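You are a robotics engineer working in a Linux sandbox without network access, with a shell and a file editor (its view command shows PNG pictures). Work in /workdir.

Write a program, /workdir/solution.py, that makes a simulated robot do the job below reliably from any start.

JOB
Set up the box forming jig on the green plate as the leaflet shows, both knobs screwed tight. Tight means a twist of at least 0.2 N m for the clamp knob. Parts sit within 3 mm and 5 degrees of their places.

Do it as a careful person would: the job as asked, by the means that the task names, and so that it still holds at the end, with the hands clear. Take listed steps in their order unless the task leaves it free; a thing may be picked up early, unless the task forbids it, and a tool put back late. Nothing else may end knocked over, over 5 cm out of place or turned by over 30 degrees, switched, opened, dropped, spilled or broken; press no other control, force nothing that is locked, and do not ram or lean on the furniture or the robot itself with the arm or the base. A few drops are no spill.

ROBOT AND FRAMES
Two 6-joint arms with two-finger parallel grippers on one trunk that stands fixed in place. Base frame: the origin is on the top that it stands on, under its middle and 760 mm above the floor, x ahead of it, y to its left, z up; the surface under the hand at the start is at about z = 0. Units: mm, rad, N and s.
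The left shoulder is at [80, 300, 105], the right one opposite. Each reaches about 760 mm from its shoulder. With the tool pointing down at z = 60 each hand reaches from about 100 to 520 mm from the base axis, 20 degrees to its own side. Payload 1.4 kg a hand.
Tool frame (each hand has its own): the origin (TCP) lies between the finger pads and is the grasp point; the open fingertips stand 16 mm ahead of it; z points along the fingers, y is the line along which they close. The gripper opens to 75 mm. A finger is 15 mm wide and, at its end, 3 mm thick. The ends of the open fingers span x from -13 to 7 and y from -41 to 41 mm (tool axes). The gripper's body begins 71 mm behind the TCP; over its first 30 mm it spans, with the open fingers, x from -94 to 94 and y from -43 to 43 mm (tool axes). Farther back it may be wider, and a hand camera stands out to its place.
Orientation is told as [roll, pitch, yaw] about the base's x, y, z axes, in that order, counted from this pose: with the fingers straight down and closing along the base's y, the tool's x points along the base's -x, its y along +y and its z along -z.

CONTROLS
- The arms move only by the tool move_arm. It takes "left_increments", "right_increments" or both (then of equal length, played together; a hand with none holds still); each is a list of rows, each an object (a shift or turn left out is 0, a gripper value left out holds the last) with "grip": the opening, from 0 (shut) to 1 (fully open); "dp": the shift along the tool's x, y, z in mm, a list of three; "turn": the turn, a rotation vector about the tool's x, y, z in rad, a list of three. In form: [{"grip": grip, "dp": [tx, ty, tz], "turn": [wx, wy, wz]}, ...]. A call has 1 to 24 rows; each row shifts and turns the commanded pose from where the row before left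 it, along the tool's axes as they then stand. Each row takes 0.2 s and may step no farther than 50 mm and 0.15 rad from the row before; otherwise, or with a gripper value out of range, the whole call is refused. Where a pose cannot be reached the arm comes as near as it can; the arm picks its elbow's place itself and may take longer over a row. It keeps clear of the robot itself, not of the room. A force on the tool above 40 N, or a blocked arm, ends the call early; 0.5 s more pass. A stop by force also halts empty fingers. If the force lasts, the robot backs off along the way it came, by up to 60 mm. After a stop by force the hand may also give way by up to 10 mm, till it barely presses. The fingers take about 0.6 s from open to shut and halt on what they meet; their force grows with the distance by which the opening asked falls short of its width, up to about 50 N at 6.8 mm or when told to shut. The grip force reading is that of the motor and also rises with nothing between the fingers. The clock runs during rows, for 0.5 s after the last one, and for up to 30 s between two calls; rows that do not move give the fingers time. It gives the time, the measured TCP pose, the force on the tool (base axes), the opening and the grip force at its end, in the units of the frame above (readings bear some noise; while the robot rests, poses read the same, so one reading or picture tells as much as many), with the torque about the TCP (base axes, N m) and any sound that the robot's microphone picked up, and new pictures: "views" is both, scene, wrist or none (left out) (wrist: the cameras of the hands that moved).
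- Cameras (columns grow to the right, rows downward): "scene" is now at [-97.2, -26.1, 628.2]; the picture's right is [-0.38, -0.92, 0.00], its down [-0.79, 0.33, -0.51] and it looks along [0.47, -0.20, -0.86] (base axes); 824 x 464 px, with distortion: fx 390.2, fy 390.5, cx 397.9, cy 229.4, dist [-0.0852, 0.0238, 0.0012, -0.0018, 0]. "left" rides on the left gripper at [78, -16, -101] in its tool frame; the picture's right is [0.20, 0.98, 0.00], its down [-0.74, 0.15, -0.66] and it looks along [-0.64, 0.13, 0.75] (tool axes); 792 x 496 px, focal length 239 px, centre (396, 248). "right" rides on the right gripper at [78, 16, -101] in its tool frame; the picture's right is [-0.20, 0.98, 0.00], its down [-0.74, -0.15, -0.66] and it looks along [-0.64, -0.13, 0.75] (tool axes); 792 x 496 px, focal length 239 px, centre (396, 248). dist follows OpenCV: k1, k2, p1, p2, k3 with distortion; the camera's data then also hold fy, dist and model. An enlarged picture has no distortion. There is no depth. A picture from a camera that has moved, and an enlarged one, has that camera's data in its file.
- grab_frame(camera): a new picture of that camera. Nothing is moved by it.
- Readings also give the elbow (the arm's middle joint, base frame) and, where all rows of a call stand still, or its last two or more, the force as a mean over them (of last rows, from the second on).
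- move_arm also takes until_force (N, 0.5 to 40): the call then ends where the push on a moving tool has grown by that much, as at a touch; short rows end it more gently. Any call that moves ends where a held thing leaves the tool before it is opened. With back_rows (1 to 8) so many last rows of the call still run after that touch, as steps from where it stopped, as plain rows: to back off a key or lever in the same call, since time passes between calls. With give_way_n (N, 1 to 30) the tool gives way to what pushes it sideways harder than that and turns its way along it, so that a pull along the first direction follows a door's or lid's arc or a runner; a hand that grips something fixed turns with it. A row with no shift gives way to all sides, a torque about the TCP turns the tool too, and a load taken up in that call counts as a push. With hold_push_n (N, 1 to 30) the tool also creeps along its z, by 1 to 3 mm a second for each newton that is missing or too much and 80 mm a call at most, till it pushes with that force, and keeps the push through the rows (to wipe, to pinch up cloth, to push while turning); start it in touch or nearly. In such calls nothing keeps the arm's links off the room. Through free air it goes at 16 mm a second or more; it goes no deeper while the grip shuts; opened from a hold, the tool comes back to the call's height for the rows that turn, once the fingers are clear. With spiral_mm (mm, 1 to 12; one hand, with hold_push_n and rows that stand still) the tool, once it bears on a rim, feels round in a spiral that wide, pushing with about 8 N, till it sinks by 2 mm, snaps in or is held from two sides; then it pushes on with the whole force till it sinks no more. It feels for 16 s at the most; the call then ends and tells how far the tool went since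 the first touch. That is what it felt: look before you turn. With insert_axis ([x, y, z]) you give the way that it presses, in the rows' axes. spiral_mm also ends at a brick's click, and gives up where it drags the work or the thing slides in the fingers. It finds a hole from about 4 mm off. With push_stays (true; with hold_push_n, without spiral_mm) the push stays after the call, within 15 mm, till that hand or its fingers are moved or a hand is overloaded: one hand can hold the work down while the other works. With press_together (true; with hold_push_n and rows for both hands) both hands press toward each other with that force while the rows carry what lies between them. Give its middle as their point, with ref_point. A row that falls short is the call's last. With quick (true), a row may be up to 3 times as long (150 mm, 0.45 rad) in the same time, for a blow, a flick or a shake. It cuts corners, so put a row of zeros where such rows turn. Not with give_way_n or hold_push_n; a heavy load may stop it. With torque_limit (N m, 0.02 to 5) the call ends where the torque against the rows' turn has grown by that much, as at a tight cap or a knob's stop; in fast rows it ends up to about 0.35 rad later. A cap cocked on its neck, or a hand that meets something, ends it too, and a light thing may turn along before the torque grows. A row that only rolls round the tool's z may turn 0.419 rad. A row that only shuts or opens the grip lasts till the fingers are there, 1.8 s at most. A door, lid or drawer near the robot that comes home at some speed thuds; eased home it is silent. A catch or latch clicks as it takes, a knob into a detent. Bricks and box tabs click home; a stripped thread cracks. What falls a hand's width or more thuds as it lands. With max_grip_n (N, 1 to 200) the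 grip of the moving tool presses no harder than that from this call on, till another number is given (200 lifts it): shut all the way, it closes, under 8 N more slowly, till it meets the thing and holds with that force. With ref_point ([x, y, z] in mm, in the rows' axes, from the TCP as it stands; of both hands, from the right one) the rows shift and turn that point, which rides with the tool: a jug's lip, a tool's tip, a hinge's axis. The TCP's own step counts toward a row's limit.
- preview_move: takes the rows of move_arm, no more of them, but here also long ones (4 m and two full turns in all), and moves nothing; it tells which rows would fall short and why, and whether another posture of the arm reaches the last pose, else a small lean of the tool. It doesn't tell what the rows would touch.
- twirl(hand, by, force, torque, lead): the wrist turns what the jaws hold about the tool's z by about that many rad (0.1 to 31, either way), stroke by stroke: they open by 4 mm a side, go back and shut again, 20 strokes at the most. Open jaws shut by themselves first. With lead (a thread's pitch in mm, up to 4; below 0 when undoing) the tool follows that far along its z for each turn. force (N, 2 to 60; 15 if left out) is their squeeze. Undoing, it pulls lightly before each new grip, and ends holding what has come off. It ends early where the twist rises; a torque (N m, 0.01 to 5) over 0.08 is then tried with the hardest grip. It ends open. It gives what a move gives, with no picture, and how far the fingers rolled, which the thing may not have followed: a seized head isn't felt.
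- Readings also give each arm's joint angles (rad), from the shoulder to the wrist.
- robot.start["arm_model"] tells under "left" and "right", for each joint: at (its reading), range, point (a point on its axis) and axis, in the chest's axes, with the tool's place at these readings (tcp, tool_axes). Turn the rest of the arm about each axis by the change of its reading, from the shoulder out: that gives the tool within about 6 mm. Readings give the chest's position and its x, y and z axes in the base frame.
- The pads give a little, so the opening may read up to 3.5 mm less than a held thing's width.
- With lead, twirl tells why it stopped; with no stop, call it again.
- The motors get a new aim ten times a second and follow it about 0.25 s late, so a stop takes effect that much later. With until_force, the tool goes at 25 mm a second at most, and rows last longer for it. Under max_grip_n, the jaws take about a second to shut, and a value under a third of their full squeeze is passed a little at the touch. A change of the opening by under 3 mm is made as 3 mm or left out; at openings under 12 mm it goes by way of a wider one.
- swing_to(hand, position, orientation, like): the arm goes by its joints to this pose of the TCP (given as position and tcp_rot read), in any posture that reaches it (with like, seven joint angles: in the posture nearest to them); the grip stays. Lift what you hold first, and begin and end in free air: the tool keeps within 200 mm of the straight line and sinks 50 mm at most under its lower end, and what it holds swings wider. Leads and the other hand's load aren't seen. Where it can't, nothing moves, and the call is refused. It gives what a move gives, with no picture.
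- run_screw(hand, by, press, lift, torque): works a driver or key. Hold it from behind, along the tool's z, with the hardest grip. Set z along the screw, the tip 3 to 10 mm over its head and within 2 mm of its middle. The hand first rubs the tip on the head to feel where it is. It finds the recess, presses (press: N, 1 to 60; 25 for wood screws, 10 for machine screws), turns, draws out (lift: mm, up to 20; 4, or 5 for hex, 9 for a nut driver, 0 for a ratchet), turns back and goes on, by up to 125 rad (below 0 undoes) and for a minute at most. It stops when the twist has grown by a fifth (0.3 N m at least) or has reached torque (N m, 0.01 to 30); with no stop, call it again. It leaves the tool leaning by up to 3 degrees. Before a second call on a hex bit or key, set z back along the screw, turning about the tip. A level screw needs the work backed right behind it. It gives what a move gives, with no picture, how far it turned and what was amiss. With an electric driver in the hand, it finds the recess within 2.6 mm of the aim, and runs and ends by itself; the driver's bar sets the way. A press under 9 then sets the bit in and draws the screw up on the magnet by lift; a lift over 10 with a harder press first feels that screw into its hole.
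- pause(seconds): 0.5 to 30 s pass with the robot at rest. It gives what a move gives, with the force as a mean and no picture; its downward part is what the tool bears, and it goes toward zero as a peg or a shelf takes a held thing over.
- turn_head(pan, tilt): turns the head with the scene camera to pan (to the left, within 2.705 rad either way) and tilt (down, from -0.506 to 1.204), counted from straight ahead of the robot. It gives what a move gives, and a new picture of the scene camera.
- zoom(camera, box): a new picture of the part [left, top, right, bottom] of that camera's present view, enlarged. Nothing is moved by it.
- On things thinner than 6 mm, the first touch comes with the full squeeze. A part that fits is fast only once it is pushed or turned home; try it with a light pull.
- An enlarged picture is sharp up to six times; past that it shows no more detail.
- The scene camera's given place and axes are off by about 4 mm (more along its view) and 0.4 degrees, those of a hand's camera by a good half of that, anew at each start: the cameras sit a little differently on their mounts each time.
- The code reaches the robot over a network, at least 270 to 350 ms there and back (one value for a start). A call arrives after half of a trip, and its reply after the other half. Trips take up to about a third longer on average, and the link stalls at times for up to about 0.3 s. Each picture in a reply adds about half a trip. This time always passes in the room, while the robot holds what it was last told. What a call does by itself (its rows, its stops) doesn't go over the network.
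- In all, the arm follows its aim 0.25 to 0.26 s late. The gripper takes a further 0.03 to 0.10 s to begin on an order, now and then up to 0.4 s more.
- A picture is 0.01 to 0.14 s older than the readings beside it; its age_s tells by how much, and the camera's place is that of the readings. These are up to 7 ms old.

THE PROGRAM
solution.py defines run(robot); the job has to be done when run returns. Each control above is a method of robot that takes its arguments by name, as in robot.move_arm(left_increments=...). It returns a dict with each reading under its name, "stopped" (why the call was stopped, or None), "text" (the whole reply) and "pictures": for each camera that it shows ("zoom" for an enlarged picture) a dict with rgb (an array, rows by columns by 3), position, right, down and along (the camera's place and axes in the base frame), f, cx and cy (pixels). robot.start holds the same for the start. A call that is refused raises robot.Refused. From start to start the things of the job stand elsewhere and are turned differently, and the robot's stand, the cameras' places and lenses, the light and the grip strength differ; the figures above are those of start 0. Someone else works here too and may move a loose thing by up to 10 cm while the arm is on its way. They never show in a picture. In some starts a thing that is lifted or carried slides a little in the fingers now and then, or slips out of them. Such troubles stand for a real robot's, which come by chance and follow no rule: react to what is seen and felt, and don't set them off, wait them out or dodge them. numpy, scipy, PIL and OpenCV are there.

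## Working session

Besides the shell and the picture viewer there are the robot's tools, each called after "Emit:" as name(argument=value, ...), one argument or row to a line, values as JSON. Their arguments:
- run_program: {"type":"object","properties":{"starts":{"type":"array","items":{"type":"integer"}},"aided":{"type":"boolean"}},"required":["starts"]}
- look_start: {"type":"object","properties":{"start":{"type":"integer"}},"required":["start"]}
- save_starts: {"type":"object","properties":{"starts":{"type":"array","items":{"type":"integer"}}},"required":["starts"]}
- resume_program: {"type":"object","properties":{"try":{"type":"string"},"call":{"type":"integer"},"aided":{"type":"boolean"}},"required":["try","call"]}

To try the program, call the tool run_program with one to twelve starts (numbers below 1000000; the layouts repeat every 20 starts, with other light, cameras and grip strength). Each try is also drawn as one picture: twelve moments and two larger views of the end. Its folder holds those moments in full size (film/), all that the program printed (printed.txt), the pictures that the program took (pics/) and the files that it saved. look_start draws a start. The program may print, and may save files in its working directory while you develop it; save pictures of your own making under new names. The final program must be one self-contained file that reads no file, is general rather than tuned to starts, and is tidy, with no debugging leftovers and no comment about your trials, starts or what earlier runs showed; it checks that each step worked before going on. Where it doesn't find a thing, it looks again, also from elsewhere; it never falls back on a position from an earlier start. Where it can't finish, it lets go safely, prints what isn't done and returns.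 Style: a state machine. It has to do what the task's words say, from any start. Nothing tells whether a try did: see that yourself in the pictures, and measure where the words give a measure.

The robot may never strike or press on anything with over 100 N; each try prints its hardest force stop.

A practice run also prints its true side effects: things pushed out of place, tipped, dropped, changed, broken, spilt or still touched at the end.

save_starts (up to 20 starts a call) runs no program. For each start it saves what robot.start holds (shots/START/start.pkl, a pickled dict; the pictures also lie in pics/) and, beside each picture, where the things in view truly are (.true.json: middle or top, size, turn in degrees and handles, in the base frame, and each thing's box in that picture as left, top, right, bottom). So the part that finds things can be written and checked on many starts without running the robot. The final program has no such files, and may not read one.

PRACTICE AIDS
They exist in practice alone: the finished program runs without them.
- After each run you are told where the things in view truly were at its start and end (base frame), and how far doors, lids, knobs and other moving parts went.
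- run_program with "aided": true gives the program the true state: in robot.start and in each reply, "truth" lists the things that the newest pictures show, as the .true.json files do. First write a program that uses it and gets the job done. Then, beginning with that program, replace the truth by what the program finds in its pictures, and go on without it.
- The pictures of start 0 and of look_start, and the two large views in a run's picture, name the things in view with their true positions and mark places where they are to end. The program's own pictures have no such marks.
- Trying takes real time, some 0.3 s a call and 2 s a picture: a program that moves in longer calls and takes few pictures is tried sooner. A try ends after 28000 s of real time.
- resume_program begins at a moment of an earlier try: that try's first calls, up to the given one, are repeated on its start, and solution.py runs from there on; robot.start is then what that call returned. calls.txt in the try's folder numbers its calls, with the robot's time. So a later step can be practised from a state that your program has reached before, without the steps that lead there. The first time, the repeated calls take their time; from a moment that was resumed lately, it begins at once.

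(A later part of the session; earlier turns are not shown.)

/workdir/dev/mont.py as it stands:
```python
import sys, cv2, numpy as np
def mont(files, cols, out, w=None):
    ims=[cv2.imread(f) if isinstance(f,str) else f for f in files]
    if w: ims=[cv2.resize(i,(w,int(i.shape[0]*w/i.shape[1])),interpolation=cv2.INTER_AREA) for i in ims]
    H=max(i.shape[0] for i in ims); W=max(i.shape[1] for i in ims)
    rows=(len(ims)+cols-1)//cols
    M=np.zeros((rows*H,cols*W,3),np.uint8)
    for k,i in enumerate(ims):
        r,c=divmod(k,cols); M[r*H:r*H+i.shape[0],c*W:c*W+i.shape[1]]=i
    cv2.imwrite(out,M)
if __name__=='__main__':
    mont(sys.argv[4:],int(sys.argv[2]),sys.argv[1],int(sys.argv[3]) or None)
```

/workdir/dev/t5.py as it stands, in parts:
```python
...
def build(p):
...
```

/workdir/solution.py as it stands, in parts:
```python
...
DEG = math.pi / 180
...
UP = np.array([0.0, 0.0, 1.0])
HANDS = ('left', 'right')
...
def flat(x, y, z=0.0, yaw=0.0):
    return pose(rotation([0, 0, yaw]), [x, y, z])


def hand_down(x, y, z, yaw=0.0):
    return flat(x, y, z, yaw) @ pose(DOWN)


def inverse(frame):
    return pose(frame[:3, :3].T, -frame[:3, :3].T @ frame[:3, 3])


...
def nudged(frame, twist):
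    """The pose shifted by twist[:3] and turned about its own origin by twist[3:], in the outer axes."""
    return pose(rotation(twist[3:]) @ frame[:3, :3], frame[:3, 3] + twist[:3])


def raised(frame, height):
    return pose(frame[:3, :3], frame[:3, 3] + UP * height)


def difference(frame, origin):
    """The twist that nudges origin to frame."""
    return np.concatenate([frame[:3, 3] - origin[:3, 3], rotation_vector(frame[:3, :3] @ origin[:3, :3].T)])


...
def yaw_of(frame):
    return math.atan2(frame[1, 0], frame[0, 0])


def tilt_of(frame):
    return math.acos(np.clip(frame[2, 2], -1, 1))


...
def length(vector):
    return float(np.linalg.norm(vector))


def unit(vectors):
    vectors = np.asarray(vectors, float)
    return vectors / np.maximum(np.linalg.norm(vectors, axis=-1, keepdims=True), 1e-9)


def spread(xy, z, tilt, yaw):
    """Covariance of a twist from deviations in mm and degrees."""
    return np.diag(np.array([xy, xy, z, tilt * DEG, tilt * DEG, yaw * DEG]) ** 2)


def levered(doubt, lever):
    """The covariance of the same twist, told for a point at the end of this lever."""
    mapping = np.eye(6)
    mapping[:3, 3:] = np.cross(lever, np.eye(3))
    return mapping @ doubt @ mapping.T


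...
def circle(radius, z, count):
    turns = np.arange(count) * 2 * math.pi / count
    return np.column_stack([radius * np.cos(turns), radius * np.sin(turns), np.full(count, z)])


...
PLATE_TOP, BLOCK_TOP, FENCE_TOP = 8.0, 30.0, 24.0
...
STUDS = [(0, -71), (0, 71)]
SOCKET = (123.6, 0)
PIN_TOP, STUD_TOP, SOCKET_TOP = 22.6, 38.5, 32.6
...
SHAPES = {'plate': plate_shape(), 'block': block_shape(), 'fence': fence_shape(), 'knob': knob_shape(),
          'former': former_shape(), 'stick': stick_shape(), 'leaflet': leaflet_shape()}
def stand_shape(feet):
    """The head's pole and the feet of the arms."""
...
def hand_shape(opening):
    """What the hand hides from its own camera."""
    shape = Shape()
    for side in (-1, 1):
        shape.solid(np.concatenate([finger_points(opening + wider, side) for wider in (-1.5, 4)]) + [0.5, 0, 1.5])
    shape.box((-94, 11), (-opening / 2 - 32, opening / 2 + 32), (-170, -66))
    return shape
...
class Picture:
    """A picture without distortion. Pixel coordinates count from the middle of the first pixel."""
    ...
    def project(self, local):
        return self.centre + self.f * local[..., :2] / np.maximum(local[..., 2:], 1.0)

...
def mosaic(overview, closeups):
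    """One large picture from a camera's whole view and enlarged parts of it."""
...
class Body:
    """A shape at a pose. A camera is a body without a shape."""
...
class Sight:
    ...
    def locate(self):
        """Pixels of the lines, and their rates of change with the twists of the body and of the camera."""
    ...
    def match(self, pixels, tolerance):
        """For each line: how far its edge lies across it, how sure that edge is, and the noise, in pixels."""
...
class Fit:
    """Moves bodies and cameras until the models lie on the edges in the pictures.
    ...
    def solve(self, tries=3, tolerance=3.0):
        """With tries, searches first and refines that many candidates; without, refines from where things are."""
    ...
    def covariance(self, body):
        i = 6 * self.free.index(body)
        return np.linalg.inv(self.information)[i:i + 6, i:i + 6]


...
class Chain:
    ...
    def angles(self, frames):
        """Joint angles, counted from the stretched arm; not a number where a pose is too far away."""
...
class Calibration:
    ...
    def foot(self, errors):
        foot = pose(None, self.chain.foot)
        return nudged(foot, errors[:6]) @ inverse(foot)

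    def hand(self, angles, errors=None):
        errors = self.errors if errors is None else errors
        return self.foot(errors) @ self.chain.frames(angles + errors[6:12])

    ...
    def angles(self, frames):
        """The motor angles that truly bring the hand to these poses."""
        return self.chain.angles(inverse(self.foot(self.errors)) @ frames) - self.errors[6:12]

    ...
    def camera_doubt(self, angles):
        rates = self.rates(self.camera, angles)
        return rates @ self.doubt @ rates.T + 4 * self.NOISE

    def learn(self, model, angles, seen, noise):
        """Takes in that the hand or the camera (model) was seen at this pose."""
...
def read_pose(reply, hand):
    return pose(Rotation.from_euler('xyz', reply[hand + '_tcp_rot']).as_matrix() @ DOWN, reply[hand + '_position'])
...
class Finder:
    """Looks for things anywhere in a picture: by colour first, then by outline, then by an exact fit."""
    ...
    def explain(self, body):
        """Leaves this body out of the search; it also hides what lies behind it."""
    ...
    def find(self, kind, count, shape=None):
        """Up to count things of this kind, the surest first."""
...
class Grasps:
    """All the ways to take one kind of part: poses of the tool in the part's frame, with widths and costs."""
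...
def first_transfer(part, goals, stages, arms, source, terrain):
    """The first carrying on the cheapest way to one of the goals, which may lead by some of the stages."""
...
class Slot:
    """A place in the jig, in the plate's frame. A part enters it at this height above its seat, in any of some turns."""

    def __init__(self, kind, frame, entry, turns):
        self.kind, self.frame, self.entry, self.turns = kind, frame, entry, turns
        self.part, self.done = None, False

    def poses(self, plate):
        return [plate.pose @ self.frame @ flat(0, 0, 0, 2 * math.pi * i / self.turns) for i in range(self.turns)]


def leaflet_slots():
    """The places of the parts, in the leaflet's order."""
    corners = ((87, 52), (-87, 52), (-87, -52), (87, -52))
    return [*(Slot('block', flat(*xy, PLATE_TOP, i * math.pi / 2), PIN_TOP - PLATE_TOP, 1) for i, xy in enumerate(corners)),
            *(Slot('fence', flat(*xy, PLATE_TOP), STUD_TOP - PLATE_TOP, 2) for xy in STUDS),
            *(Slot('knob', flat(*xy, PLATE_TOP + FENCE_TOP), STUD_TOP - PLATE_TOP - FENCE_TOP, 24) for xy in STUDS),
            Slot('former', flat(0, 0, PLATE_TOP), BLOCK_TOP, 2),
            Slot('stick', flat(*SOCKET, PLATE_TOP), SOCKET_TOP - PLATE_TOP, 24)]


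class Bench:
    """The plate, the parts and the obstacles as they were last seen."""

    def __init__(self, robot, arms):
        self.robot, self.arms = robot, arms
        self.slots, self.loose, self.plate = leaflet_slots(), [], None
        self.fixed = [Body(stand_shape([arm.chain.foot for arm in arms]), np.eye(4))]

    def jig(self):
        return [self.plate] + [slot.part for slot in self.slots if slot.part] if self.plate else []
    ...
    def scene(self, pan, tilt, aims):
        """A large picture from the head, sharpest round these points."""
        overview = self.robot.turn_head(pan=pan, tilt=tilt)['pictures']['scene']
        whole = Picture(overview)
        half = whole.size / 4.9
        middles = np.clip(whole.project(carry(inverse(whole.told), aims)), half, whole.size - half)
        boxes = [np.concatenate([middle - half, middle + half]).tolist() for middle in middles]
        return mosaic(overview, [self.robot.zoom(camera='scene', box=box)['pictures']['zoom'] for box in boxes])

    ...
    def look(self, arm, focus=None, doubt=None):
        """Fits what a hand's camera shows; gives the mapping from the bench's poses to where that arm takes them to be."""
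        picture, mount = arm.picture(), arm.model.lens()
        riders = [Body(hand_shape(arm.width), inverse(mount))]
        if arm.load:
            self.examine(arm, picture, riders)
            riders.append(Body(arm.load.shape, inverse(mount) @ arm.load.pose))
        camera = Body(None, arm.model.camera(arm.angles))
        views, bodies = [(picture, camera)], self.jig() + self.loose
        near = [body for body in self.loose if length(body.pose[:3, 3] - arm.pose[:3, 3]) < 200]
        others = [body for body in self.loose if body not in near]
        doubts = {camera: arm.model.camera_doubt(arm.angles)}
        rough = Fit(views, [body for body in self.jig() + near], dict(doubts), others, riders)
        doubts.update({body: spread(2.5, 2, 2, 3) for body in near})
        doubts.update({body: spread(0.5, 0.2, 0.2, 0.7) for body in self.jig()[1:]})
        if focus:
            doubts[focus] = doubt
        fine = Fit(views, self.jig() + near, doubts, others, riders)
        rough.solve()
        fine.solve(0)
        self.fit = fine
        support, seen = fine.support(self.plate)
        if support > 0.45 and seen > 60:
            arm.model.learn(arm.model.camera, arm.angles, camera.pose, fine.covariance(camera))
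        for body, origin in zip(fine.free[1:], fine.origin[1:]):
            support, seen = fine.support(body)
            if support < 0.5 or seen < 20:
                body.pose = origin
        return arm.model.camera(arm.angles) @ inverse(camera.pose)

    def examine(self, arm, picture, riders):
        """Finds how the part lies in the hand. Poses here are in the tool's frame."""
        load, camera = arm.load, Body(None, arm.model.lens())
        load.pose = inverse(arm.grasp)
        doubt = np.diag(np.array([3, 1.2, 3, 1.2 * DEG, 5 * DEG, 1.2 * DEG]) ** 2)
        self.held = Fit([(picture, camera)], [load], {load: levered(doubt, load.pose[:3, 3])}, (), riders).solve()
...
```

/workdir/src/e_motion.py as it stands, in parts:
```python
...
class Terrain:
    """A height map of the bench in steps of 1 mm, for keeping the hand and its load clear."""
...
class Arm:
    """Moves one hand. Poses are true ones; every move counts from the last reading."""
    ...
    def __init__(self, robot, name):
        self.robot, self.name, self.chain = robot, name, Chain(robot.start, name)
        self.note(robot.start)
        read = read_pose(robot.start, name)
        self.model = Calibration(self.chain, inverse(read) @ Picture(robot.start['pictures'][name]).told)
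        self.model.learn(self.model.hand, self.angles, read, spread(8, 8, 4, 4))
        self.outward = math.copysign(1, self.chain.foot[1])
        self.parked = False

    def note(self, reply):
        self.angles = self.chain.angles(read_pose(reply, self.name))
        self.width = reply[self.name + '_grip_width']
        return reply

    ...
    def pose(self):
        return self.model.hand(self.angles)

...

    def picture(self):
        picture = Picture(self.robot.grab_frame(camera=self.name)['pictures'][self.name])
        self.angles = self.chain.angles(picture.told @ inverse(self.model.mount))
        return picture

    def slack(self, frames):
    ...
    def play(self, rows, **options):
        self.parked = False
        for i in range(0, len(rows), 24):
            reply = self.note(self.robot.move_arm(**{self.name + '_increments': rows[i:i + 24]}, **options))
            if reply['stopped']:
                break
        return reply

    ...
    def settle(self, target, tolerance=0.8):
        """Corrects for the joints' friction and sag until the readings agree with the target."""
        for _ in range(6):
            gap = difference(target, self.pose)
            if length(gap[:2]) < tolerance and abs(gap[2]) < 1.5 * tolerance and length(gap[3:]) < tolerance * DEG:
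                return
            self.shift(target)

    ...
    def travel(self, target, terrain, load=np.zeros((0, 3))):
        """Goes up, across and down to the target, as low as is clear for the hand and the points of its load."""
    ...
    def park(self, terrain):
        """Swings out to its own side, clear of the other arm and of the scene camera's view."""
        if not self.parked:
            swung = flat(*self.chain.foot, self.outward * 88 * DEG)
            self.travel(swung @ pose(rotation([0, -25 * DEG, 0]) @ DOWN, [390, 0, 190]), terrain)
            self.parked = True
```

View /workdir/out/a.png

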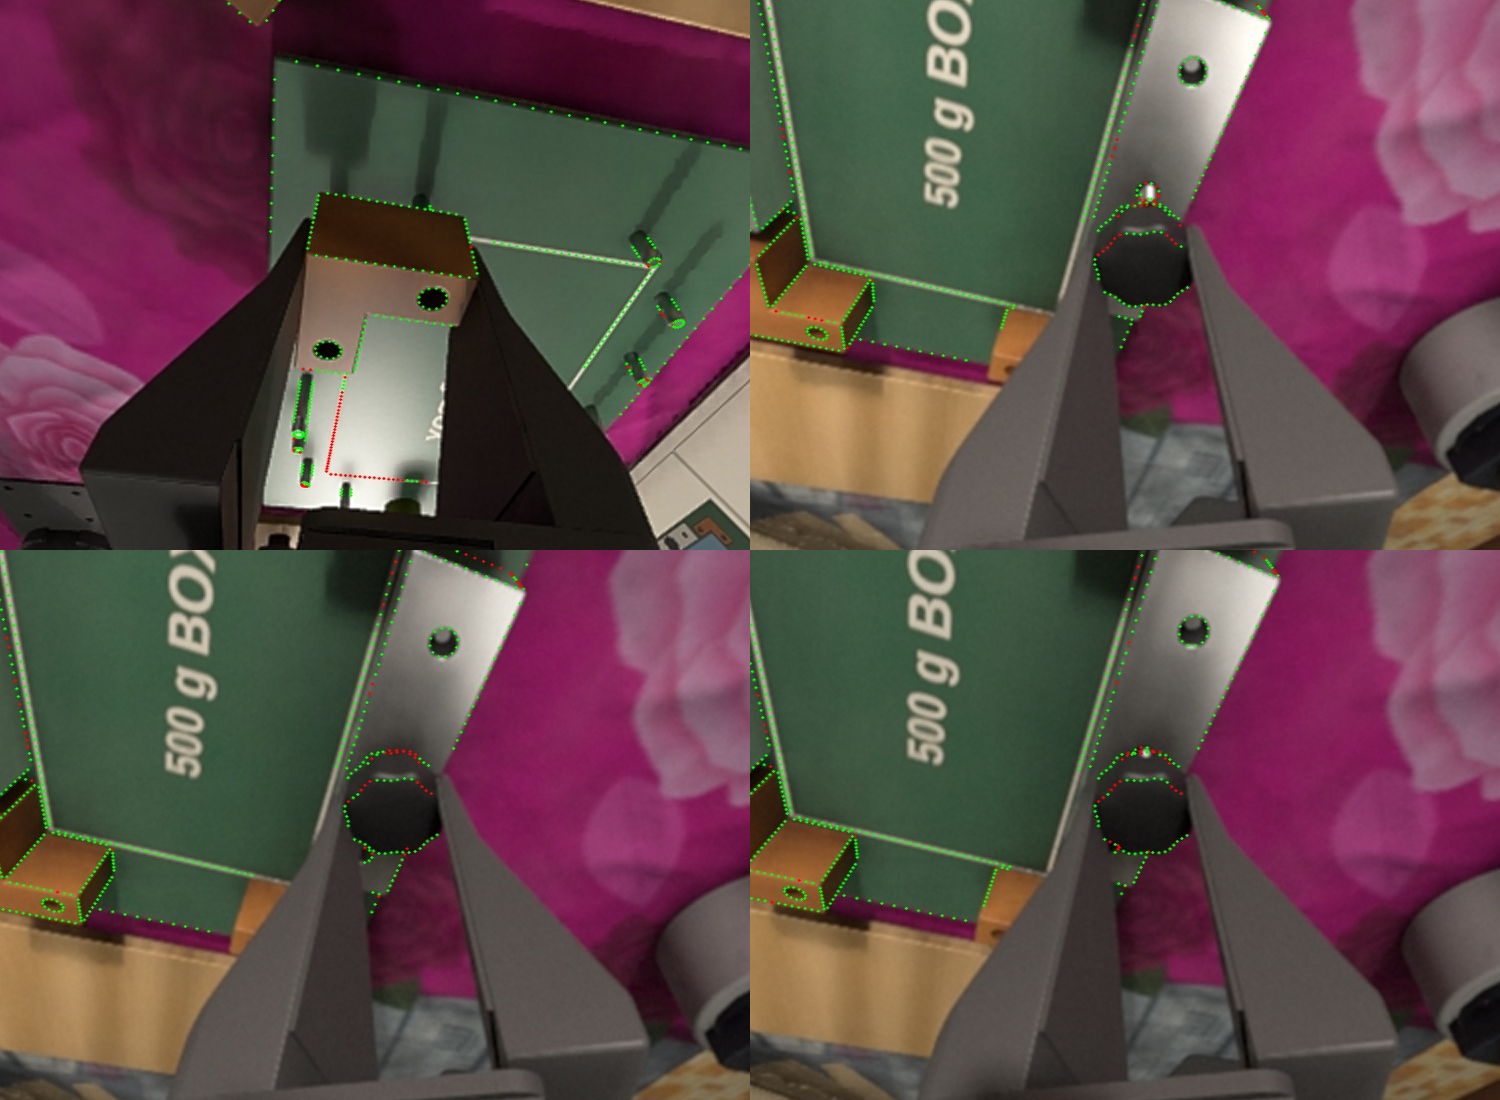

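View /workdir/out/a.png

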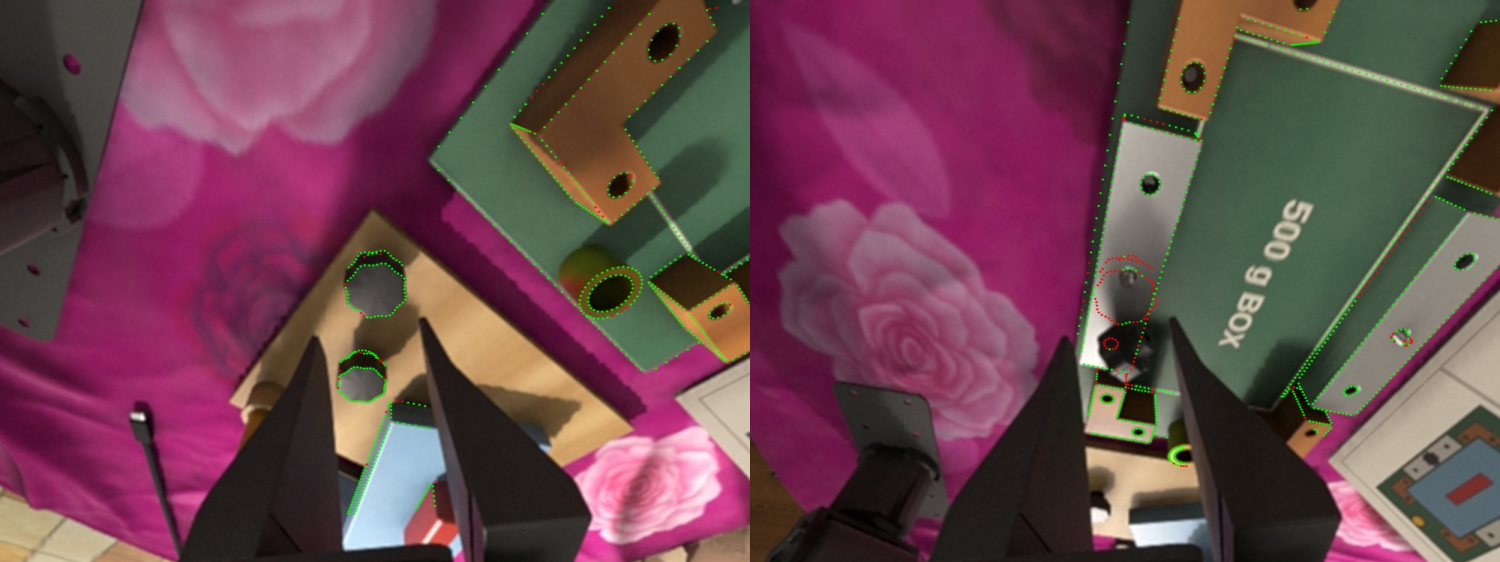

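```bash
cd /workdir && python - <<'E'
p='/workdir/src/e_motion.py'; s=open(p).read()
s=s.replace('''        self.parked = False

    def note(self, reply):''','''        self.parked, self.load = False, None

    def note(self, reply):''')
s=s.replace('''        self.angles = self.chain.angles(read_pose(reply, self.name))
        self.width = reply[self.name + '_grip_width']
''','''        self.angles = self.chain.angles(read_pose(reply, self.name))
        self.width, self.force = reply[self.name + '_grip_width'], np.array(reply[self.name + '_ft_force'])
''')
s=s.replace('''    def picture(self):
        picture = Picture(self.robot.grab_frame(camera=self.name)['pictures'][self.name])
        self.angles = self.chain.angles(picture.told @ inverse(self.model.mount))
        return picture
''','''    def picture(self):
        return Picture(self.robot.grab_frame(camera=self.name)['pictures'][self.name])
''')
open(p,'w').write(s)
E
cat > src/h_bench.py <<'E'


# ---------------------------------------------------------------- what is where

class Part(Body):
    def __init__(self, kind, frame):
        super().__init__(SHAPES[kind], frame)
        self.kind = kind


class Slot:
    """A place in the jig, in the plate's frame. A part enters it at this height above its seat, in any of some turns."""

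    def __init__(self, kind, frame, entry, turns):
        self.kind, self.frame, self.entry, self.turns = kind, frame, entry, turns
        self.part, self.done = None, False

    def poses(self, plate):
        return [plate.pose @ self.frame @ flat(0, 0, 0, 2 * math.pi * i / self.turns) for i in range(self.turns)]


def leaflet_slots():
    """The places of the parts, in the leaflet's order."""
    corners = ((87, 52), (-87, 52), (-87, -52), (87, -52))
    return [*(Slot('block', flat(*xy, PLATE_TOP, i * math.pi / 2), PIN_TOP - PLATE_TOP, 1) for i, xy in enumerate(corners)),
            *(Slot('fence', flat(*xy, PLATE_TOP), STUD_TOP - PLATE_TOP, 2) for xy in STUDS),
            *(Slot('knob', flat(*xy, PLATE_TOP + FENCE_TOP), STUD_TOP - PLATE_TOP - FENCE_TOP, 24) for xy in STUDS),
            Slot('former', flat(0, 0, PLATE_TOP), BLOCK_TOP, 2),
            Slot('stick', flat(*SOCKET, PLATE_TOP), SOCKET_TOP - PLATE_TOP, 24)]


def enlarged(robot, camera, whole, points, factor):
    """Enlarged parts of a camera's present view, round points that are given in the camera's frame."""
    half = whole.size / (2 * factor)
    middles = np.clip(whole.project(np.asarray(points)), half, whole.size - half)
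    return [robot.zoom(camera=camera, box=np.concatenate([middle - half, middle + half]).tolist())['pictures']['zoom']
            for middle in middles]


class Bench:
    """The plate, the parts and the obstacles as they were last seen."""

    def __init__(self, robot, arms):
        self.robot, self.arms = robot, arms
        self.slots, self.loose, self.plate = leaflet_slots(), [], None
        self.fixed = [Body(stand_shape([arm.chain.foot for arm in arms]), np.eye(4))]

    def jig(self):
        return [self.plate] + [slot.part for slot in self.slots if slot.part] if self.plate else []

    def terrain(self, without=None, low=None):
        return Terrain([body for body in self.fixed + self.jig() + self.loose if body is not without], low)

    def scene(self, pan, tilt, aims):
        """A large picture from the head, sharpest round these points."""
        overview = self.robot.turn_head(pan=pan, tilt=tilt)['pictures']['scene']
        whole = Picture(overview)
        return mosaic(overview, enlarged(self.robot, 'scene', whole, carry(inverse(whole.told), aims), 2.45))

    def survey(self):
        picture = self.scene(-0.3, 1.0, [(280, y, 10) for y in (130, -150, -430)])
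        camera = Body(None, picture.told)
        finder = Finder(picture, camera)
        for body in self.fixed + [arm.body() for arm in self.arms]:
            finder.explain(body)
        if self.plate is None:
            self.plate = finder.find('plate', 1)[0]
            self.fixed += finder.find('leaflet', 1)
        Fit([(picture, camera)], self.jig(), {camera: spread(4, 6, 0.4, 0.4), self.plate: spread(10, 0.05, 0.01, 2)}).solve(0)
        for body in self.jig():
            finder.explain(body)
        self.loose = []
        for kind in ('former', 'stick', 'block', 'fence', 'knob'):
            count = sum(slot.kind == kind and not slot.part for slot in self.slots)
            self.loose += [Part(kind, body.pose) for body in finder.find(kind, count)]

    def look(self, arm, focus=None, doubt=None):
        """Fits what a hand's camera shows; gives the mapping from the bench's poses to where that arm takes them to be."""
        picture, lens = arm.picture(), arm.model.lens()
        camera = Body(None, arm.model.camera(arm.angles))
        pictures = [picture]
        if arm.load and arm.load.kind in SMALL:
            pictures += map(Picture, enlarged(self.robot, arm.name, picture, [carry(inverse(lens) @ arm.load.pose, UP * 10)], 4))
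        elif focus and focus.kind in SMALL:
            pictures += map(Picture, enlarged(self.robot, arm.name, picture, [carry(inverse(camera.pose) @ focus.pose, UP * 10)], 4))
        riders = [Body(hand_shape(arm.width), inverse(lens))]
        if arm.load:
            self.examine(arm, pictures[-1], riders)
            riders.append(Body(arm.load.shape, inverse(lens) @ arm.load.pose))
        near = [body for body in self.loose if length(body.pose[:3, 3] - arm.pose[:3, 3]) < 200]
        others = [body for body in self.loose if body not in near]
        doubts = {camera: arm.model.camera_doubt(arm.angles)}
        rough = Fit([(picture, camera)], self.jig() + near, dict(doubts), others, riders)
        doubts.update({body: spread(2.5, 2, 2, 3) for body in near})
        doubts.update({body: spread(0.5, 0.2, 0.2, 0.7) for body in self.jig()[1:]})
        if focus:
            doubts[focus] = doubt
        fine = Fit([(each, camera) for each in pictures], self.jig() + near, doubts, others, riders)
        rough.solve()
        fine.solve(0)
        self.fit = fine
        support, seen = fine.support(self.plate)
        if support > 0.45 and seen > 60:
            arm.model.learn(arm.model.camera, arm.angles, camera.pose, fine.covariance(camera))
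        for body, origin in zip(fine.free[1:], fine.origin[1:]):
            support, seen = fine.support(body)
            if support < 0.5 or seen < 20:
                body.pose = origin
        return arm.model.camera(arm.angles) @ inverse(camera.pose)

    def examine(self, arm, picture, riders):
        """Finds how the part lies in the hand. Poses here are in the tool's frame."""
        load, camera = arm.load, Body(None, arm.model.lens())
        load.pose = load.taken
        doubt = np.diag(np.array([2, 1.2, 1.2, 0.7 * DEG, 1.5 * DEG, 1.2 * DEG]) ** 2)
        self.held = Fit([(picture, camera)], [load], {load: levered(doubt, load.pose[:3, 3])}, (), riders).solve()


SMALL = ('knob',)
E
cat > src/i_job.py <<'E'


# ---------------------------------------------------------------- the job

class Job:
    """The state machine. Each state is a method that does one step, checks it and names the next state."""

    def __init__(self, robot):
        self.robot = robot
        self.arms = [Arm(robot, hand) for hand in HANDS]
        self.bench = Bench(robot, self.arms)
        self.state, self.plan, self.seen = 'survey', None, np.eye(4)

    def step(self):
        self.state = getattr(self, self.state)()

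    def run(self):
        while self.state:
            self.step()

    def take_turn(self, arm):
        for other in self.arms:
            if other is not arm:
                other.park(self.bench.terrain())

    def survey(self):
        self.take_turn(None)
        self.bench.survey()
        return 'calibrate'

    def calibrate(self):
        for arm in self.arms:
            self.take_turn(arm)
            way = self.bench.plate.pose[:2, 3] - arm.chain.foot[:2]
            place = arm.chain.foot[:2] + min(length(way), 390) * unit(way)
            for turn in (0, -0.8 * arm.outward):
                arm.travel(hand_down(*place, 95, math.atan2(way[1], way[0]) + turn), self.bench.terrain())
                self.bench.look(arm)
        return 'choose'

    def choose(self):
        bench = self.bench
        slots = [slot for slot in bench.slots if not slot.done]
        if not slots:
            return 'finish'
        kind = slots[0].kind
        goals = [(frame, slot) for slot in slots if slot.kind == kind for frame in slot.poses(bench.plate)]
        plans = [first_transfer(part, goals, [], self.arms, bench.terrain(part, part), bench.terrain(part))
                 for part in bench.loose if part.kind == kind]
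        self.plan = min(plans, key=lambda plan: plan.cost)
        return 'approach'

    def approach(self):
        plan, arm = self.plan, self.plan.arm
        self.take_turn(arm)
        arm.grip(plan.width + Grasps.PLAY)
        arm.travel(raised(plan.part.pose @ plan.grasp, Grasps.LIFT), self.bench.terrain())
        return 'grip'

    def grip(self):
        plan, arm, part = self.plan, self.plan.arm, self.plan.part
        for height in (30, 0):
            seen = self.bench.look(arm, part, spread(3, 2, 2, 5))
            arm.settle(raised(seen @ part.pose @ plan.grasp, height), 1.0)
        arm.grip(0)
        self.bench.loose.remove(part)
        shift = difference(inverse(arm.pose) @ seen @ part.pose @ plan.grasp, np.eye(4)) * [1, 0, 1, 0, 1, 0]
        arm.load = Part(part.kind, nudged(np.eye(4), shift) @ inverse(plan.grasp))
        arm.load.taken = arm.load.pose
        arm.shift(raised(arm.pose, Grasps.LIFT))
        return 'carry'

    def carry(self):
        plan, arm = self.plan, self.plan.arm
        arm.travel(raised(plan.target, plan.slot.entry + 10) @ plan.grasp, self.bench.terrain(),
                   carry(arm.load.pose, arm.load.shape.corners))
        return 'aim'

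    def goal(self, height):
        return self.seen @ raised(self.plan.target, height) @ inverse(self.plan.arm.load.pose)

    def aim(self):
        plan, arm = self.plan, self.plan.arm
        for _ in range(2):
            self.seen = self.bench.look(arm)
            arm.settle(self.goal(plan.slot.entry + 4), 0.6)
        return 'thread' if plan.slot.kind == 'knob' else 'insert'

    def insert(self):
        plan, arm = self.plan, self.plan.arm
        for height in (plan.slot.entry - 7, 0, -2):
            arm.shift(self.goal(height), 4.0)
        return 'release'

    def thread(self):
        return None

    def release(self):
        plan, arm, part = self.plan, self.plan.arm, self.plan.part
        arm.grip(plan.width + Grasps.PLAY)
        arm.load = None
        arm.shift(raised(arm.pose, 35))
        part.pose, plan.slot.part, plan.slot.done = plan.target, part, True
        self.bench.look(arm, part, spread(3, 6, 5, 5))
        return 'choose'

    def finish(self):
        self.take_turn(None)


def run(robot):
    Job(robot).run()
E
cat > dev/dev.py <<'E'


# ---------------------------------------------------------------- development wrapper
import pickle, time, os, glob, traceback
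np.set_printoptions(linewidth=200, suppress=True, precision=1)
np.set_printoptions(legacy='1.25')
def dg(t): return np.concatenate([t[:3], t[3:] / DEG])
class Log:
    def __init__(s, robot, n0=0):
        s.r = robot; s.start = robot.start; s.last = robot.start; s.Refused = robot.Refused; s.n = n0; s.notes = []
    def __getattr__(s, name):
        def f(**k):
            r = getattr(s.r, name)(**k); s.n += 1
            if 'left_position' in r or 'right_position' in r: s.last = {**s.last, **r}
            odd = {q: v for q, v in r.items() if v and not q.startswith(('left_', 'right_', 'chest', 'head')) and q not in ('t', 'text', 'pictures', 'truth')}
            if odd: say('   #%d %s' % (s.n, name), odd)
            return r
        return f
class P(pickle.Pickler):
    def persistent_id(s, o):
        if isinstance(o, Log): return ('robot',)
        if isinstance(o, type) and globals().get(o.__name__) is o and o.__module__ == __name__: return ('class', o.__name__)
        if isinstance(o, Shape):
            for k, v in SHAPES.items():
                if v is o: return ('shape', k)
        if isinstance(o, Fit): return ('none',)
class U(pickle.Unpickler):
    def persistent_load(s, p):
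        return {'robot': lambda: s.R, 'class': lambda: globals()[p[1]], 'shape': lambda: SHAPES[p[1]], 'none': lambda: None}[p[0]]()
OUT = []
def say(*a):
    with open('log.txt', 'a') as f: print(*a, file=f)
def overlay(fits, name):
    pics = list(dict.fromkeys(p for fit in fits for p, _ in fit.views)); ims = []
    for pic in pics:
        k = 2 if pic.size[0] < 1000 else 1
        im = cv2.resize(pic.rgb[..., ::-1], None, fx=k, fy=k, interpolation=cv2.INTER_CUBIC).copy()
        for s in [s for fit in fits for s in fit.sights if s.picture is pic]:
            px = s.locate()[0]; sure = s.match(px, 0.5)[1]
            for p, u in zip(px, sure):
                cv2.circle(im, tuple((((p + 0.5) * k - 0.5) * 16).round().astype(int)), 16, (0, 255, 0) if u > 0.5 else (0, 0, 255), -1, cv2.LINE_AA, 4)
        cv2.imwrite(name + 'z' * len(ims) + '.jpg', im, [cv2.IMWRITE_JPEG_QUALITY, 85]); ims.append(im)
def sup(fit, b=None): return '%.2f/%d' % fit.support(b)
_look = Bench.look
def look(self, arm, focus=None, *a, **k):
    self.fit = self.held = None; t0 = time.process_time(); J = self.robot.job
    try:
        C = _look(self, arm, focus, *a, **k)
    finally:
        n = self.robot.n; overlay([f for f in (self.fit, self.held) if f], 'v%03d' % n)
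    line = '  v%d %.1fs plate %s C %s' % (n, time.process_time() - t0, sup(self.fit, self.plate), dg(difference(C @ arm.pose, arm.pose)))
    if focus: line += ' focus %s at %s tilt %.1f' % (sup(self.fit, focus), focus.pose[:3, 3], tilt_of(focus.pose) / DEG)
    if focus and J.state == 'release': line += ' seat %s' % dg(difference(focus.pose, J.plan.target))
    if arm.load: line += ' held %s slip %s off %s' % (sup(self.held), dg(difference(arm.load.pose @ inverse(arm.load.taken), np.eye(4))), dg(difference(inverse(C) @ arm.pose @ arm.load.pose, J.plan.target)))
    say(line)
    return C
Bench.look = look
_step = Job.step
def step(self):
    R = self.robot; R.job = self
    with open('ck%03d_%s.pkl' % (R.n, self.state), 'wb') as f: P(f).dump(self)
    st = self.state; say('#%d t=%.0f %s' % (R.n, R.last['t'], st))
    _step(self)
    if st == 'choose' and self.state == 'approach':
        T = self.plan; say('== %s %s cost %.1f w %s steep %.0f from %s to %s %s' % (T.part.kind, T.arm.name, T.cost, T.width, math.acos(-(T.part.pose @ T.grasp)[2, 2]) / DEG, T.part.pose[:3, 3], T.target[:3, 3], 'slot' if T.slot else 'STAGE'))
    if st == 'survey': say('  plate', self.bench.plate.pose[:3, 3], '%.1f' % (yaw_of(self.bench.plate.pose) / DEG), *['%s %s t%.0f' % (p.kind, p.pose[:3, 3].round(), tilt_of(p.pose) / DEG) for p in self.bench.loose])
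Job.step = step
def run(robot):
    R = Log(robot)
    if RESUME:
        d, n = RESUME; R.n = n
        with open(sorted(glob.glob('/workdir/runs/%s*/ck%03d_*.pkl' % (d, n)), key=os.path.getmtime)[-1], 'rb') as f:
            u = U(f); u.R = R; job = u.load()
    else: job = Job(R)
    R.job = job
    try: (experiment if EXPERIMENT else Job.run)(job)
    finally: say('end t=%.0f calls %d' % (R.last['t'], R.n))
E
cat > build.sh <<'E'
#!/bin/bash
# build.sh [run call [experiment]]   |   build.sh final
cd /workdir
if [ "$1" = final ]; then cat src/[a-z]_*.py > solution.py; exit; fi
{ cat src/[a-z]_*.py dev/dev.py
  if [ -n "$2" ]; then echo "RESUME = ('$1', $2)"; else echo "RESUME = None"; fi
  if [ -n "$3" ]; then echo "EXPERIMENT = True"; cat dev/$3.py; else echo "EXPERIMENT = False"; fi
} > solution.py
E
chmod +x build.sh; ./build.sh; python -c "import runpy; runpy.run_path('solution.py')"
```

```text
(no output)
```

Emit:
run_program(
  starts=[1],
  aided=true,
)

```text
start 1: the program ran to its end; ended at 331 s after 187 calls; force stops 0; side effects: jig knob is still touched; picture: runs/010_start1/film.png
truly, at the start (base frame, mm): jig plate middle [290.0, -55.0, 19.0], turned -90.0 degrees; corner block middle [187.0, 241.0, 23.0], turned -76.0 degrees; corner block middle [194.0, 126.0, 23.0], turned -121.0 degrees; corner block middle [293.0, 248.0, 23.0], turned 175.0 degrees; corner block middle [286.0, 149.0, 23.0], turned -90.0 degrees; side fence middle [344.0, 185.0, 20.0], turned -90.0 degrees; side fence middle [397.0, 185.0, 20.0], turned -90.0 degrees; former block middle [362.0, -360.0, 34.0], turned 116.0 degrees; creasing stick middle [213.0, -347.0, 59.0], turned -90.0 degrees; clamp knob middle [213.0, -241.0, 19.0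], turned -90.0 degrees; clamp knob middle [242.0, -289.0, 19.0], turned 123.0 degrees; front wall middle [392.0, 358.0, 20.0], turned to 13.0 degrees (shut 90.0, open 0.0); far front hook tab middle [405.0, 350.0, 12.0], turned to -0.0 degrees (shut 90.0, open 0.0); far front hook tab middle [476.0, 292.0, 26.0], turned to 20.0 degrees (shut 90.0, open 0.0); near lid corner tab middle [393.0, 349.0, 3.0], turned to 0.0 degrees (shut 90.0, open 0.0); near lid corner tab middle [384.0, 345.0, 2.0], turned to 0.0 degrees (shut 90.0, open 0.0)
truly, at the end (base frame, mm): jig plate middle [290.0, -55.0, 19.0], turned -90.0 degrees; corner block middle [237.0, -142.0, 23.0], turned -180.0 degrees; corner block middle [342.0, -141.0, 23.0], turned -90.0 degrees; corner block middle [238.0, 32.0, 23.0], turned 90.0 degrees; corner block middle [342.0, 31.0, 23.0], turned 1.0 degrees; side fence middle [362.0, -56.0, 20.0], turned -90.0 degrees; side fence middle [220.0, -56.0, 20.0], turned -90.0 degrees; former block middle [362.0, -360.0, 34.0], turned 116.0 degrees; creasing stick middle [213.0, -347.0, 59.0], turned -90.0 degrees; clamp knob middle [219.0, -55.0, 53.0], turned -66.0 degrees; clamp knob middle [242.0, -289.0, 19.0], turned 122.0 degrees; jig block board middle [305.0, 185.0, 4.0], turned -90.0 degrees; jig former board middle [310.0, -295.0, 14.0], turned -90.0 degrees; jig leaflet middle [515.0, 20.0, 133.0], turned -90.0 degrees; far lid corner tab middle [251.0, 525.0, 1.0], turned to 0.0 degrees (shut 90.0, open 0.0); far lid corner tab middle [269.0, 531.0, 4.0], turned to 0.0 degrees (shut 90.0, open 0.0)
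truly, parts that move: front wall turns from 90 (shut) to 0 (open) degrees: 13 at the start, 13 to 13 on the way, 13 at the end; far front hook tab turns from 90 (shut) to 0 (open) degrees: -0 at the start, -0 to -0 on the way, -0 at the end; far front hook tab turns from 90 (shut) to 0 (open) degrees: 20 at the start, 20 to 20 on the way, 20 at the end; near lid corner tab turns from 90 (shut) to 0 (open) degrees: 0 at the start, 0 to 0 on the way, 0 at the end; near lid corner tab turns from 90 (shut) to 0 (open) degrees: 0 at the start, 0 to 0 on the way, 0 at the end; far lid side flap turns from 90 (shut) to 0 (open) degrees: 88.7 at the start, 88.7 to 88.7 on the way, 88.7 at the end; near lid side flap turns from 90 (shut) to 0 (open) degrees: 88.7 at the start, 88.7 to 88.7 on the way, 88.7 at the end; far lid corner tab turns from 90 (shut) to 0 (open) degrees: 0 at the start, 0 to 0 on the way, 0 at the end
```

```bash
cd /workdir && tail -14 runs/010_start1/log.txt | cut -c1-200; ls runs/010_start1 | tail -8; cd runs/010_start1; python - <<'E'
import sys; sys.path.insert(0,'/workdir/dev')
from mont import mont
import glob,cv2
f=sorted(glob.glob('v*z.jpg')); print(f)
mont([cv2.resize(cv2.imread(x)[:,250:1350],None,fx=.68,fy=.68,interpolation=cv2.INTER_AREA) for x in (f[1],f[3])],2,'/workdir/out/a.png')
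E
```

```text
   #176 move_arm {"right joints allow a turn about the tool's z of": [1.396, -2.967]}
   #177 move_arm {"right joints allow a turn about the tool's z of": [1.396, -2.967]}
   #178 move_arm {"right joints allow a turn about the tool's z of": [1.396, -2.967]}
   #179 move_arm {"right joints allow a turn about the tool's z of": [1.396, -2.967]}
#179 t=321 carry
   #180 move_arm {"right joints allow a turn about the tool's z of": [1.047, -3.142]}
#180 t=324 aim
  v182 0.6s plate 0.76/269 C [ 0.2  0.3  0.   0.  -0.1  0. ] held 0.73/59 slip [-0.1  0.1  0.6  0.2 -0.5 -0.1] off [ 2.5 -0.1 20.6  0.3 -1.  -0. ]
   #183 move_arm {"right joints allow a turn about the tool's z of": [1.047, -3.142]}
  v185 0.6s plate 0.77/232 C [-0.8  0.1 -0.4 -0.1  0.   0.1] held 0.74/60 slip [-0.5  0.4  0.4  0.3  2.2  0.2] off [ 1.   0.3 10.8 -0.2  2.4 -0.4]
   #186 move_arm {"right joints allow a turn about the tool's z of": [1.047, -3.142]}
   #187 move_arm {"right joints allow a turn about the tool's z of": [1.047, -3.142]}
#187 t=331 thread
end t=331 calls 187
v170.jpg
v170z.jpg
v175.jpg
v175z.jpg
v182.jpg
v182z.jpg
v185.jpg
v185z.jpg
['v170z.jpg', 'v175z.jpg', 'v182z.jpg', 'v185z.jpg']
```

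View /workdir/out/a.png

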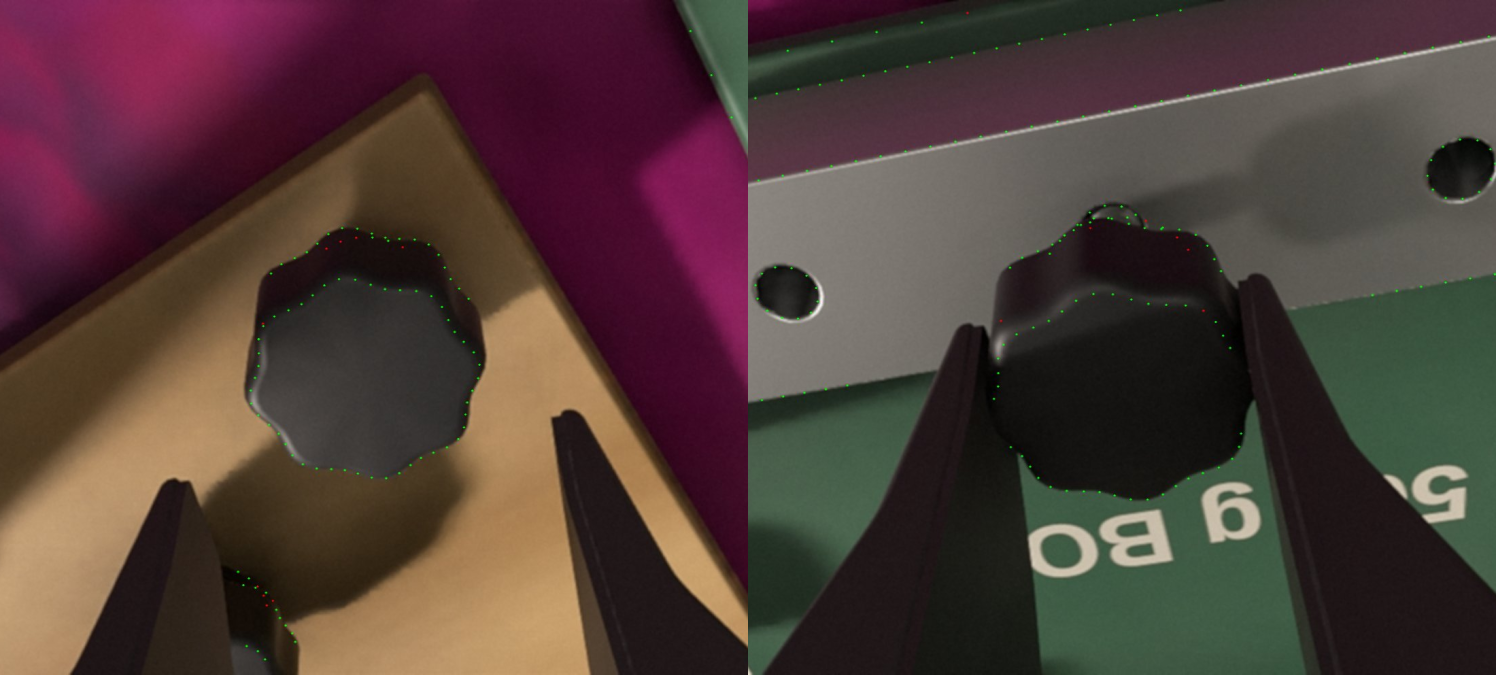

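```bash
cd /workdir && sed -i "s/if v and not q.startswith(('left_', 'right_', 'chest', 'head'))/if v and 'joints allow' not in q and not q.startswith(('left_', 'right_', 'chest', 'head'))/" dev/dev.py && cat > dev/k1.py <<'E'
def experiment(J):
    plan, arm, R = J.plan, J.plan.arm, J.robot
    arm.load.pose = arm.load.taken
    def st(tag, r=None):
        k = inverse(J.seen) @ arm.pose @ arm.load.pose
        r = R.last
        say(tag, 't %.1f' % r['t'], (k[:3, 3] - plan.target[:3, 3]), 'tilt', k[:2, 2] / DEG, 'yaw %.0f' % (yaw_of(k) / DEG), 'F', r['right_ft_force'], 'T', r['right_wrist_torque'], 'w', arm.width, 'roll %.2f' % arm.angles[5])
    arm.settle(J.goal(10), 0.5); st('hover')
    arm.play([{}] * 10, hold_push_n=4); st('push')
    arm.play([{}] * 10, hold_push_n=4); st('push')
    for i in range(5):
        arm.play([{'turn': [0, 0, 0.1]}] * 2 + [{}] * 2, hold_push_n=6); st('turn')
    keep = arm.load.pose; J.bench.look(arm); arm.load.pose = keep
    arm.shift(raised(arm.pose, 5), 2.0); st('pull')
    J.bench.look(arm)
E
./build.sh 010 187 k1
```

```text
(no output)
```

Emit:
resume_program(
  try="010_start1",
  call=187,
  aided=true,
)

```text
start 1: the program ran to its end; ended at 355 s after 17 calls; force stops 0; side effects: jig knob is still touched; picture: runs/011_start1/film.png
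truly, at the start (base frame, mm): jig plate middle [290.0, -55.0, 19.0], turned -90.0 degrees; corner block middle [187.0, 241.0, 23.0], turned -76.0 degrees; corner block middle [194.0, 126.0, 23.0], turned -121.0 degrees; corner block middle [293.0, 248.0, 23.0], turned 175.0 degrees; corner block middle [286.0, 149.0, 23.0], turned -90.0 degrees; side fence middle [344.0, 185.0, 20.0], turned -90.0 degrees; side fence middle [397.0, 185.0, 20.0], turned -90.0 degrees; former block middle [362.0, -360.0, 34.0], turned 116.0 degrees; creasing stick middle [213.0, -347.0, 59.0], turned -90.0 degrees; clamp knob middle [213.0, -241.0, 19.0], turned -90.0 degrees; clamp knob middle [242.0, -289.0, 19.0], turned 123.0 degrees; front wall middle [392.0, 358.0, 20.0], turned to 13.0 degrees (shut 90.0, open 0.0); far front hook tab middle [405.0, 350.0, 12.0], turned to -0.0 degrees (shut 90.0, open 0.0); far front hook tab middle [476.0, 292.0, 26.0], turned to 20.0 degrees (shut 90.0, open 0.0); near lid corner tab middle [393.0, 349.0, 3.0], turned to 0.0 degrees (shut 90.0, open 0.0); near lid corner tab middle [384.0, 345.0, 2.0], turned to 0.0 degrees (shut 90.0, open 0.0)
truly, at the end (base frame, mm): jig plate middle [290.0, -55.0, 19.0], turned -90.0 degrees; corner block middle [237.0, -142.0, 23.0], turned -180.0 degrees; corner block middle [342.0, -141.0, 23.0], turned -90.0 degrees; corner block middle [238.0, 32.0, 23.0], turned 90.0 degrees; corner block middle [342.0, 31.0, 23.0], turned 1.0 degrees; side fence middle [362.0, -55.0, 20.0], turned -90.0 degrees; side fence middle [220.0, -56.0, 20.0], turned -90.0 degrees; former block middle [362.0, -360.0, 34.0], turned 116.0 degrees; creasing stick middle [213.0, -347.0, 59.0], turned -90.0 degrees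; clamp knob middle [219.0, -55.0, 48.0], turned -121.0 degrees; clamp knob middle [242.0, -289.0, 19.0], turned 122.0 degrees; jig block board middle [305.0, 185.0, 4.0], turned -90.0 degrees; jig former board middle [310.0, -295.0, 14.0], turned -90.0 degrees; jig leaflet middle [515.0, 20.0, 133.0], turned -90.0 degrees; far lid corner tab middle [251.0, 525.0, 1.0], turned to 0.0 degrees (shut 90.0, open 0.0); far lid corner tab middle [269.0, 531.0, 4.0], turned to 0.0 degrees (shut 90.0, open 0.0)
truly, parts that move: front wall turns from 90 (shut) to 0 (open) degrees: 13 at the start, 13 to 13 on the way, 13 at the end; far front hook tab turns from 90 (shut) to 0 (open) degrees: -0 at the start, -0 to -0 on the way, -0 at the end; far front hook tab turns from 90 (shut) to 0 (open) degrees: 20 at the start, 20 to 20 on the way, 20 at the end; near lid corner tab turns from 90 (shut) to 0 (open) degrees: 0 at the start, 0 to 0 on the way, 0 at the end; near lid corner tab turns from 90 (shut) to 0 (open) degrees: 0 at the start, 0 to 0 on the way, 0 at the end; far lid side flap turns from 90 (shut) to 0 (open) degrees: 88.7 at the start, -0 to 88.7 on the way, -0 at the end; near lid side flap turns from 90 (shut) to 0 (open) degrees: 88.7 at the start, 88.7 to 88.7 on the way, 88.7 at the end; far lid corner tab turns from 90 (shut) to 0 (open) degrees: 0 at the start, 0 to 0 on the way, 0 at the end
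```

```bash
cd /workdir && cat $(ls -d runs/* | tail -1)/log.txt | cut -c1-220
```

```text
hover t 336.1 [-0.2  0.4  9.5] tilt [ 0.  -0.1] yaw -90 F [-1.2, -2.3, -1.0] T [0.01, -0.01, 0.04] w 26.0 roll -0.93
push t 338.9 [ 0.7 -0.7  7.1] tilt [-0.1 -0. ] yaw -90 F [1.5, 1.6, 7.0] T [-0.05, 0.0, -0.03] w 26.0 roll -0.93
push t 341.8 [ 0.4 -0.3  7.1] tilt [-0.1 -0.1] yaw -90 F [2.7, 1.8, 7.3] T [-0.02, -0.01, 0.04] w 26.0 roll -0.93
turn t 343.5 [ 0.7 -0.3  7.1] tilt [-0.5 -0.3] yaw -101 F [-0.3, 0.1, 6.3] T [-0.24, 0.01, 0.02] w 26.0 roll -1.11
turn t 345.2 [ 0.2 -0.1  7.1] tilt [-0.5 -0.1] yaw -113 F [1.6, 1.3, 7.3] T [-0.28, 0.06, 0.01] w 26.0 roll -1.30
turn t 346.9 [-0.  -0.1  7. ] tilt [-0.5 -0. ] yaw -125 F [1.2, 0.5, 8.4] T [-0.14, 0.01, 0.0] w 26.0 roll -1.50
turn t 348.5 [ 0.  -0.1  7. ] tilt [-0.5 -0. ] yaw -136 F [1.9, -0.4, 7.9] T [-0.19, 0.13, -0.02] w 26.0 roll -1.70
turn t 350.2 [-0.1 -0.2  6.5] tilt [-0.4 -0.3] yaw -148 F [1.0, -1.7, 7.4] T [-0.18, 0.14, 0.03] w 26.0 roll -1.91
  v201 0.8s plate 0.74/259 C [-0.7 -0.2 -1.   0.1  0.2  0.1] held 0.71/59 slip [-0.4  0.2  1.3  0.2  0.1 -1. ] off [  0.4  -0.1   6.    0.3  -0.3 -56.3]
pull t 353.7 [ 0.2 -0.1  6.9] tilt [-0.6 -0.2] yaw -148 F [1.7, -2.5, 3.7] T [-0.02, 0.11, 0.02] w 26.0 roll -1.91
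  v204 0.7s plate 0.74/256 C [-0.6 -0.1 -0.6  0.1  0.1  0. ] held 0.70/59 slip [-0.4  0.2  1.3  0.   0.8 -0.8] off [  0.3   0.1   5.9   0.7   0.3 -56.7]
end t=354 calls 204
```

```bash
cd /workdir && cat > dev/k1.py <<'E'
def experiment(J):
    plan, arm, R = J.plan, J.plan.arm, J.robot
    arm.load.pose = arm.load.taken
    def st(tag, r=None):
        k = inverse(J.seen) @ arm.pose @ arm.load.pose
        r = R.last
        say(tag, 't %.1f' % r['t'], (k[:3, 3] - plan.target[:3, 3]), 'tilt', k[:2, 2] / DEG, 'yaw %.0f' % (yaw_of(k) / DEG), 'F', r['right_ft_force'], 'T', r['right_wrist_torque'], 'w', arm.width, 'roll %.2f' % arm.angles[5])
        return k[2, 3] - plan.target[2, 3]
    for turn in (0, 0.3, 0.8, 1.6, 3.0):
        plan.target = plan.target @ flat(0, 0, 0, 0.0)
        g = J.goal(11); g = g @ flat(0, 0, 0, arm.angles[5] * 0) 
        if turn == 0:
            here = arm.pose @ arm.load.pose
            plan.target = plan.target @ flat(0, 0, 0, (1.5 - arm.angles[5]))
            arm.shift(J.goal(14)); J.seen = J.bench.look(arm); arm.load.pose = arm.load.taken
        arm.settle(J.goal(10), 0.5); st('hover')
        arm.play([{}] * 10, hold_push_n=5); st('push')
        n = math.ceil(turn / 0.15)
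        if n: arm.play([{'turn': [0, 0, turn / n]}] * n + [{}] * 2, hold_push_n=5); st('turn %.1f' % turn)
        arm.play([{'dp': [0, 0, -4]}] * 4 + [{}] * 2)
        if st('pull') < 9: break
    arm.play([{'dp': [0, 0, 4]}] * 3); st('back')
    for i in range(3):
        r = arm.note(R.twirl(hand=arm.name, by=31, lead=1.0, torque=0.3)); st('twirl')
        say([t for t in r['truth'] if 'knob' in t['name']] if 'truth' in r else '')
        if r['stopped']: break
    arm.load = None
    J.bench.look(arm)
E
./build.sh 010 187 k1
```

```text
(no output)
```

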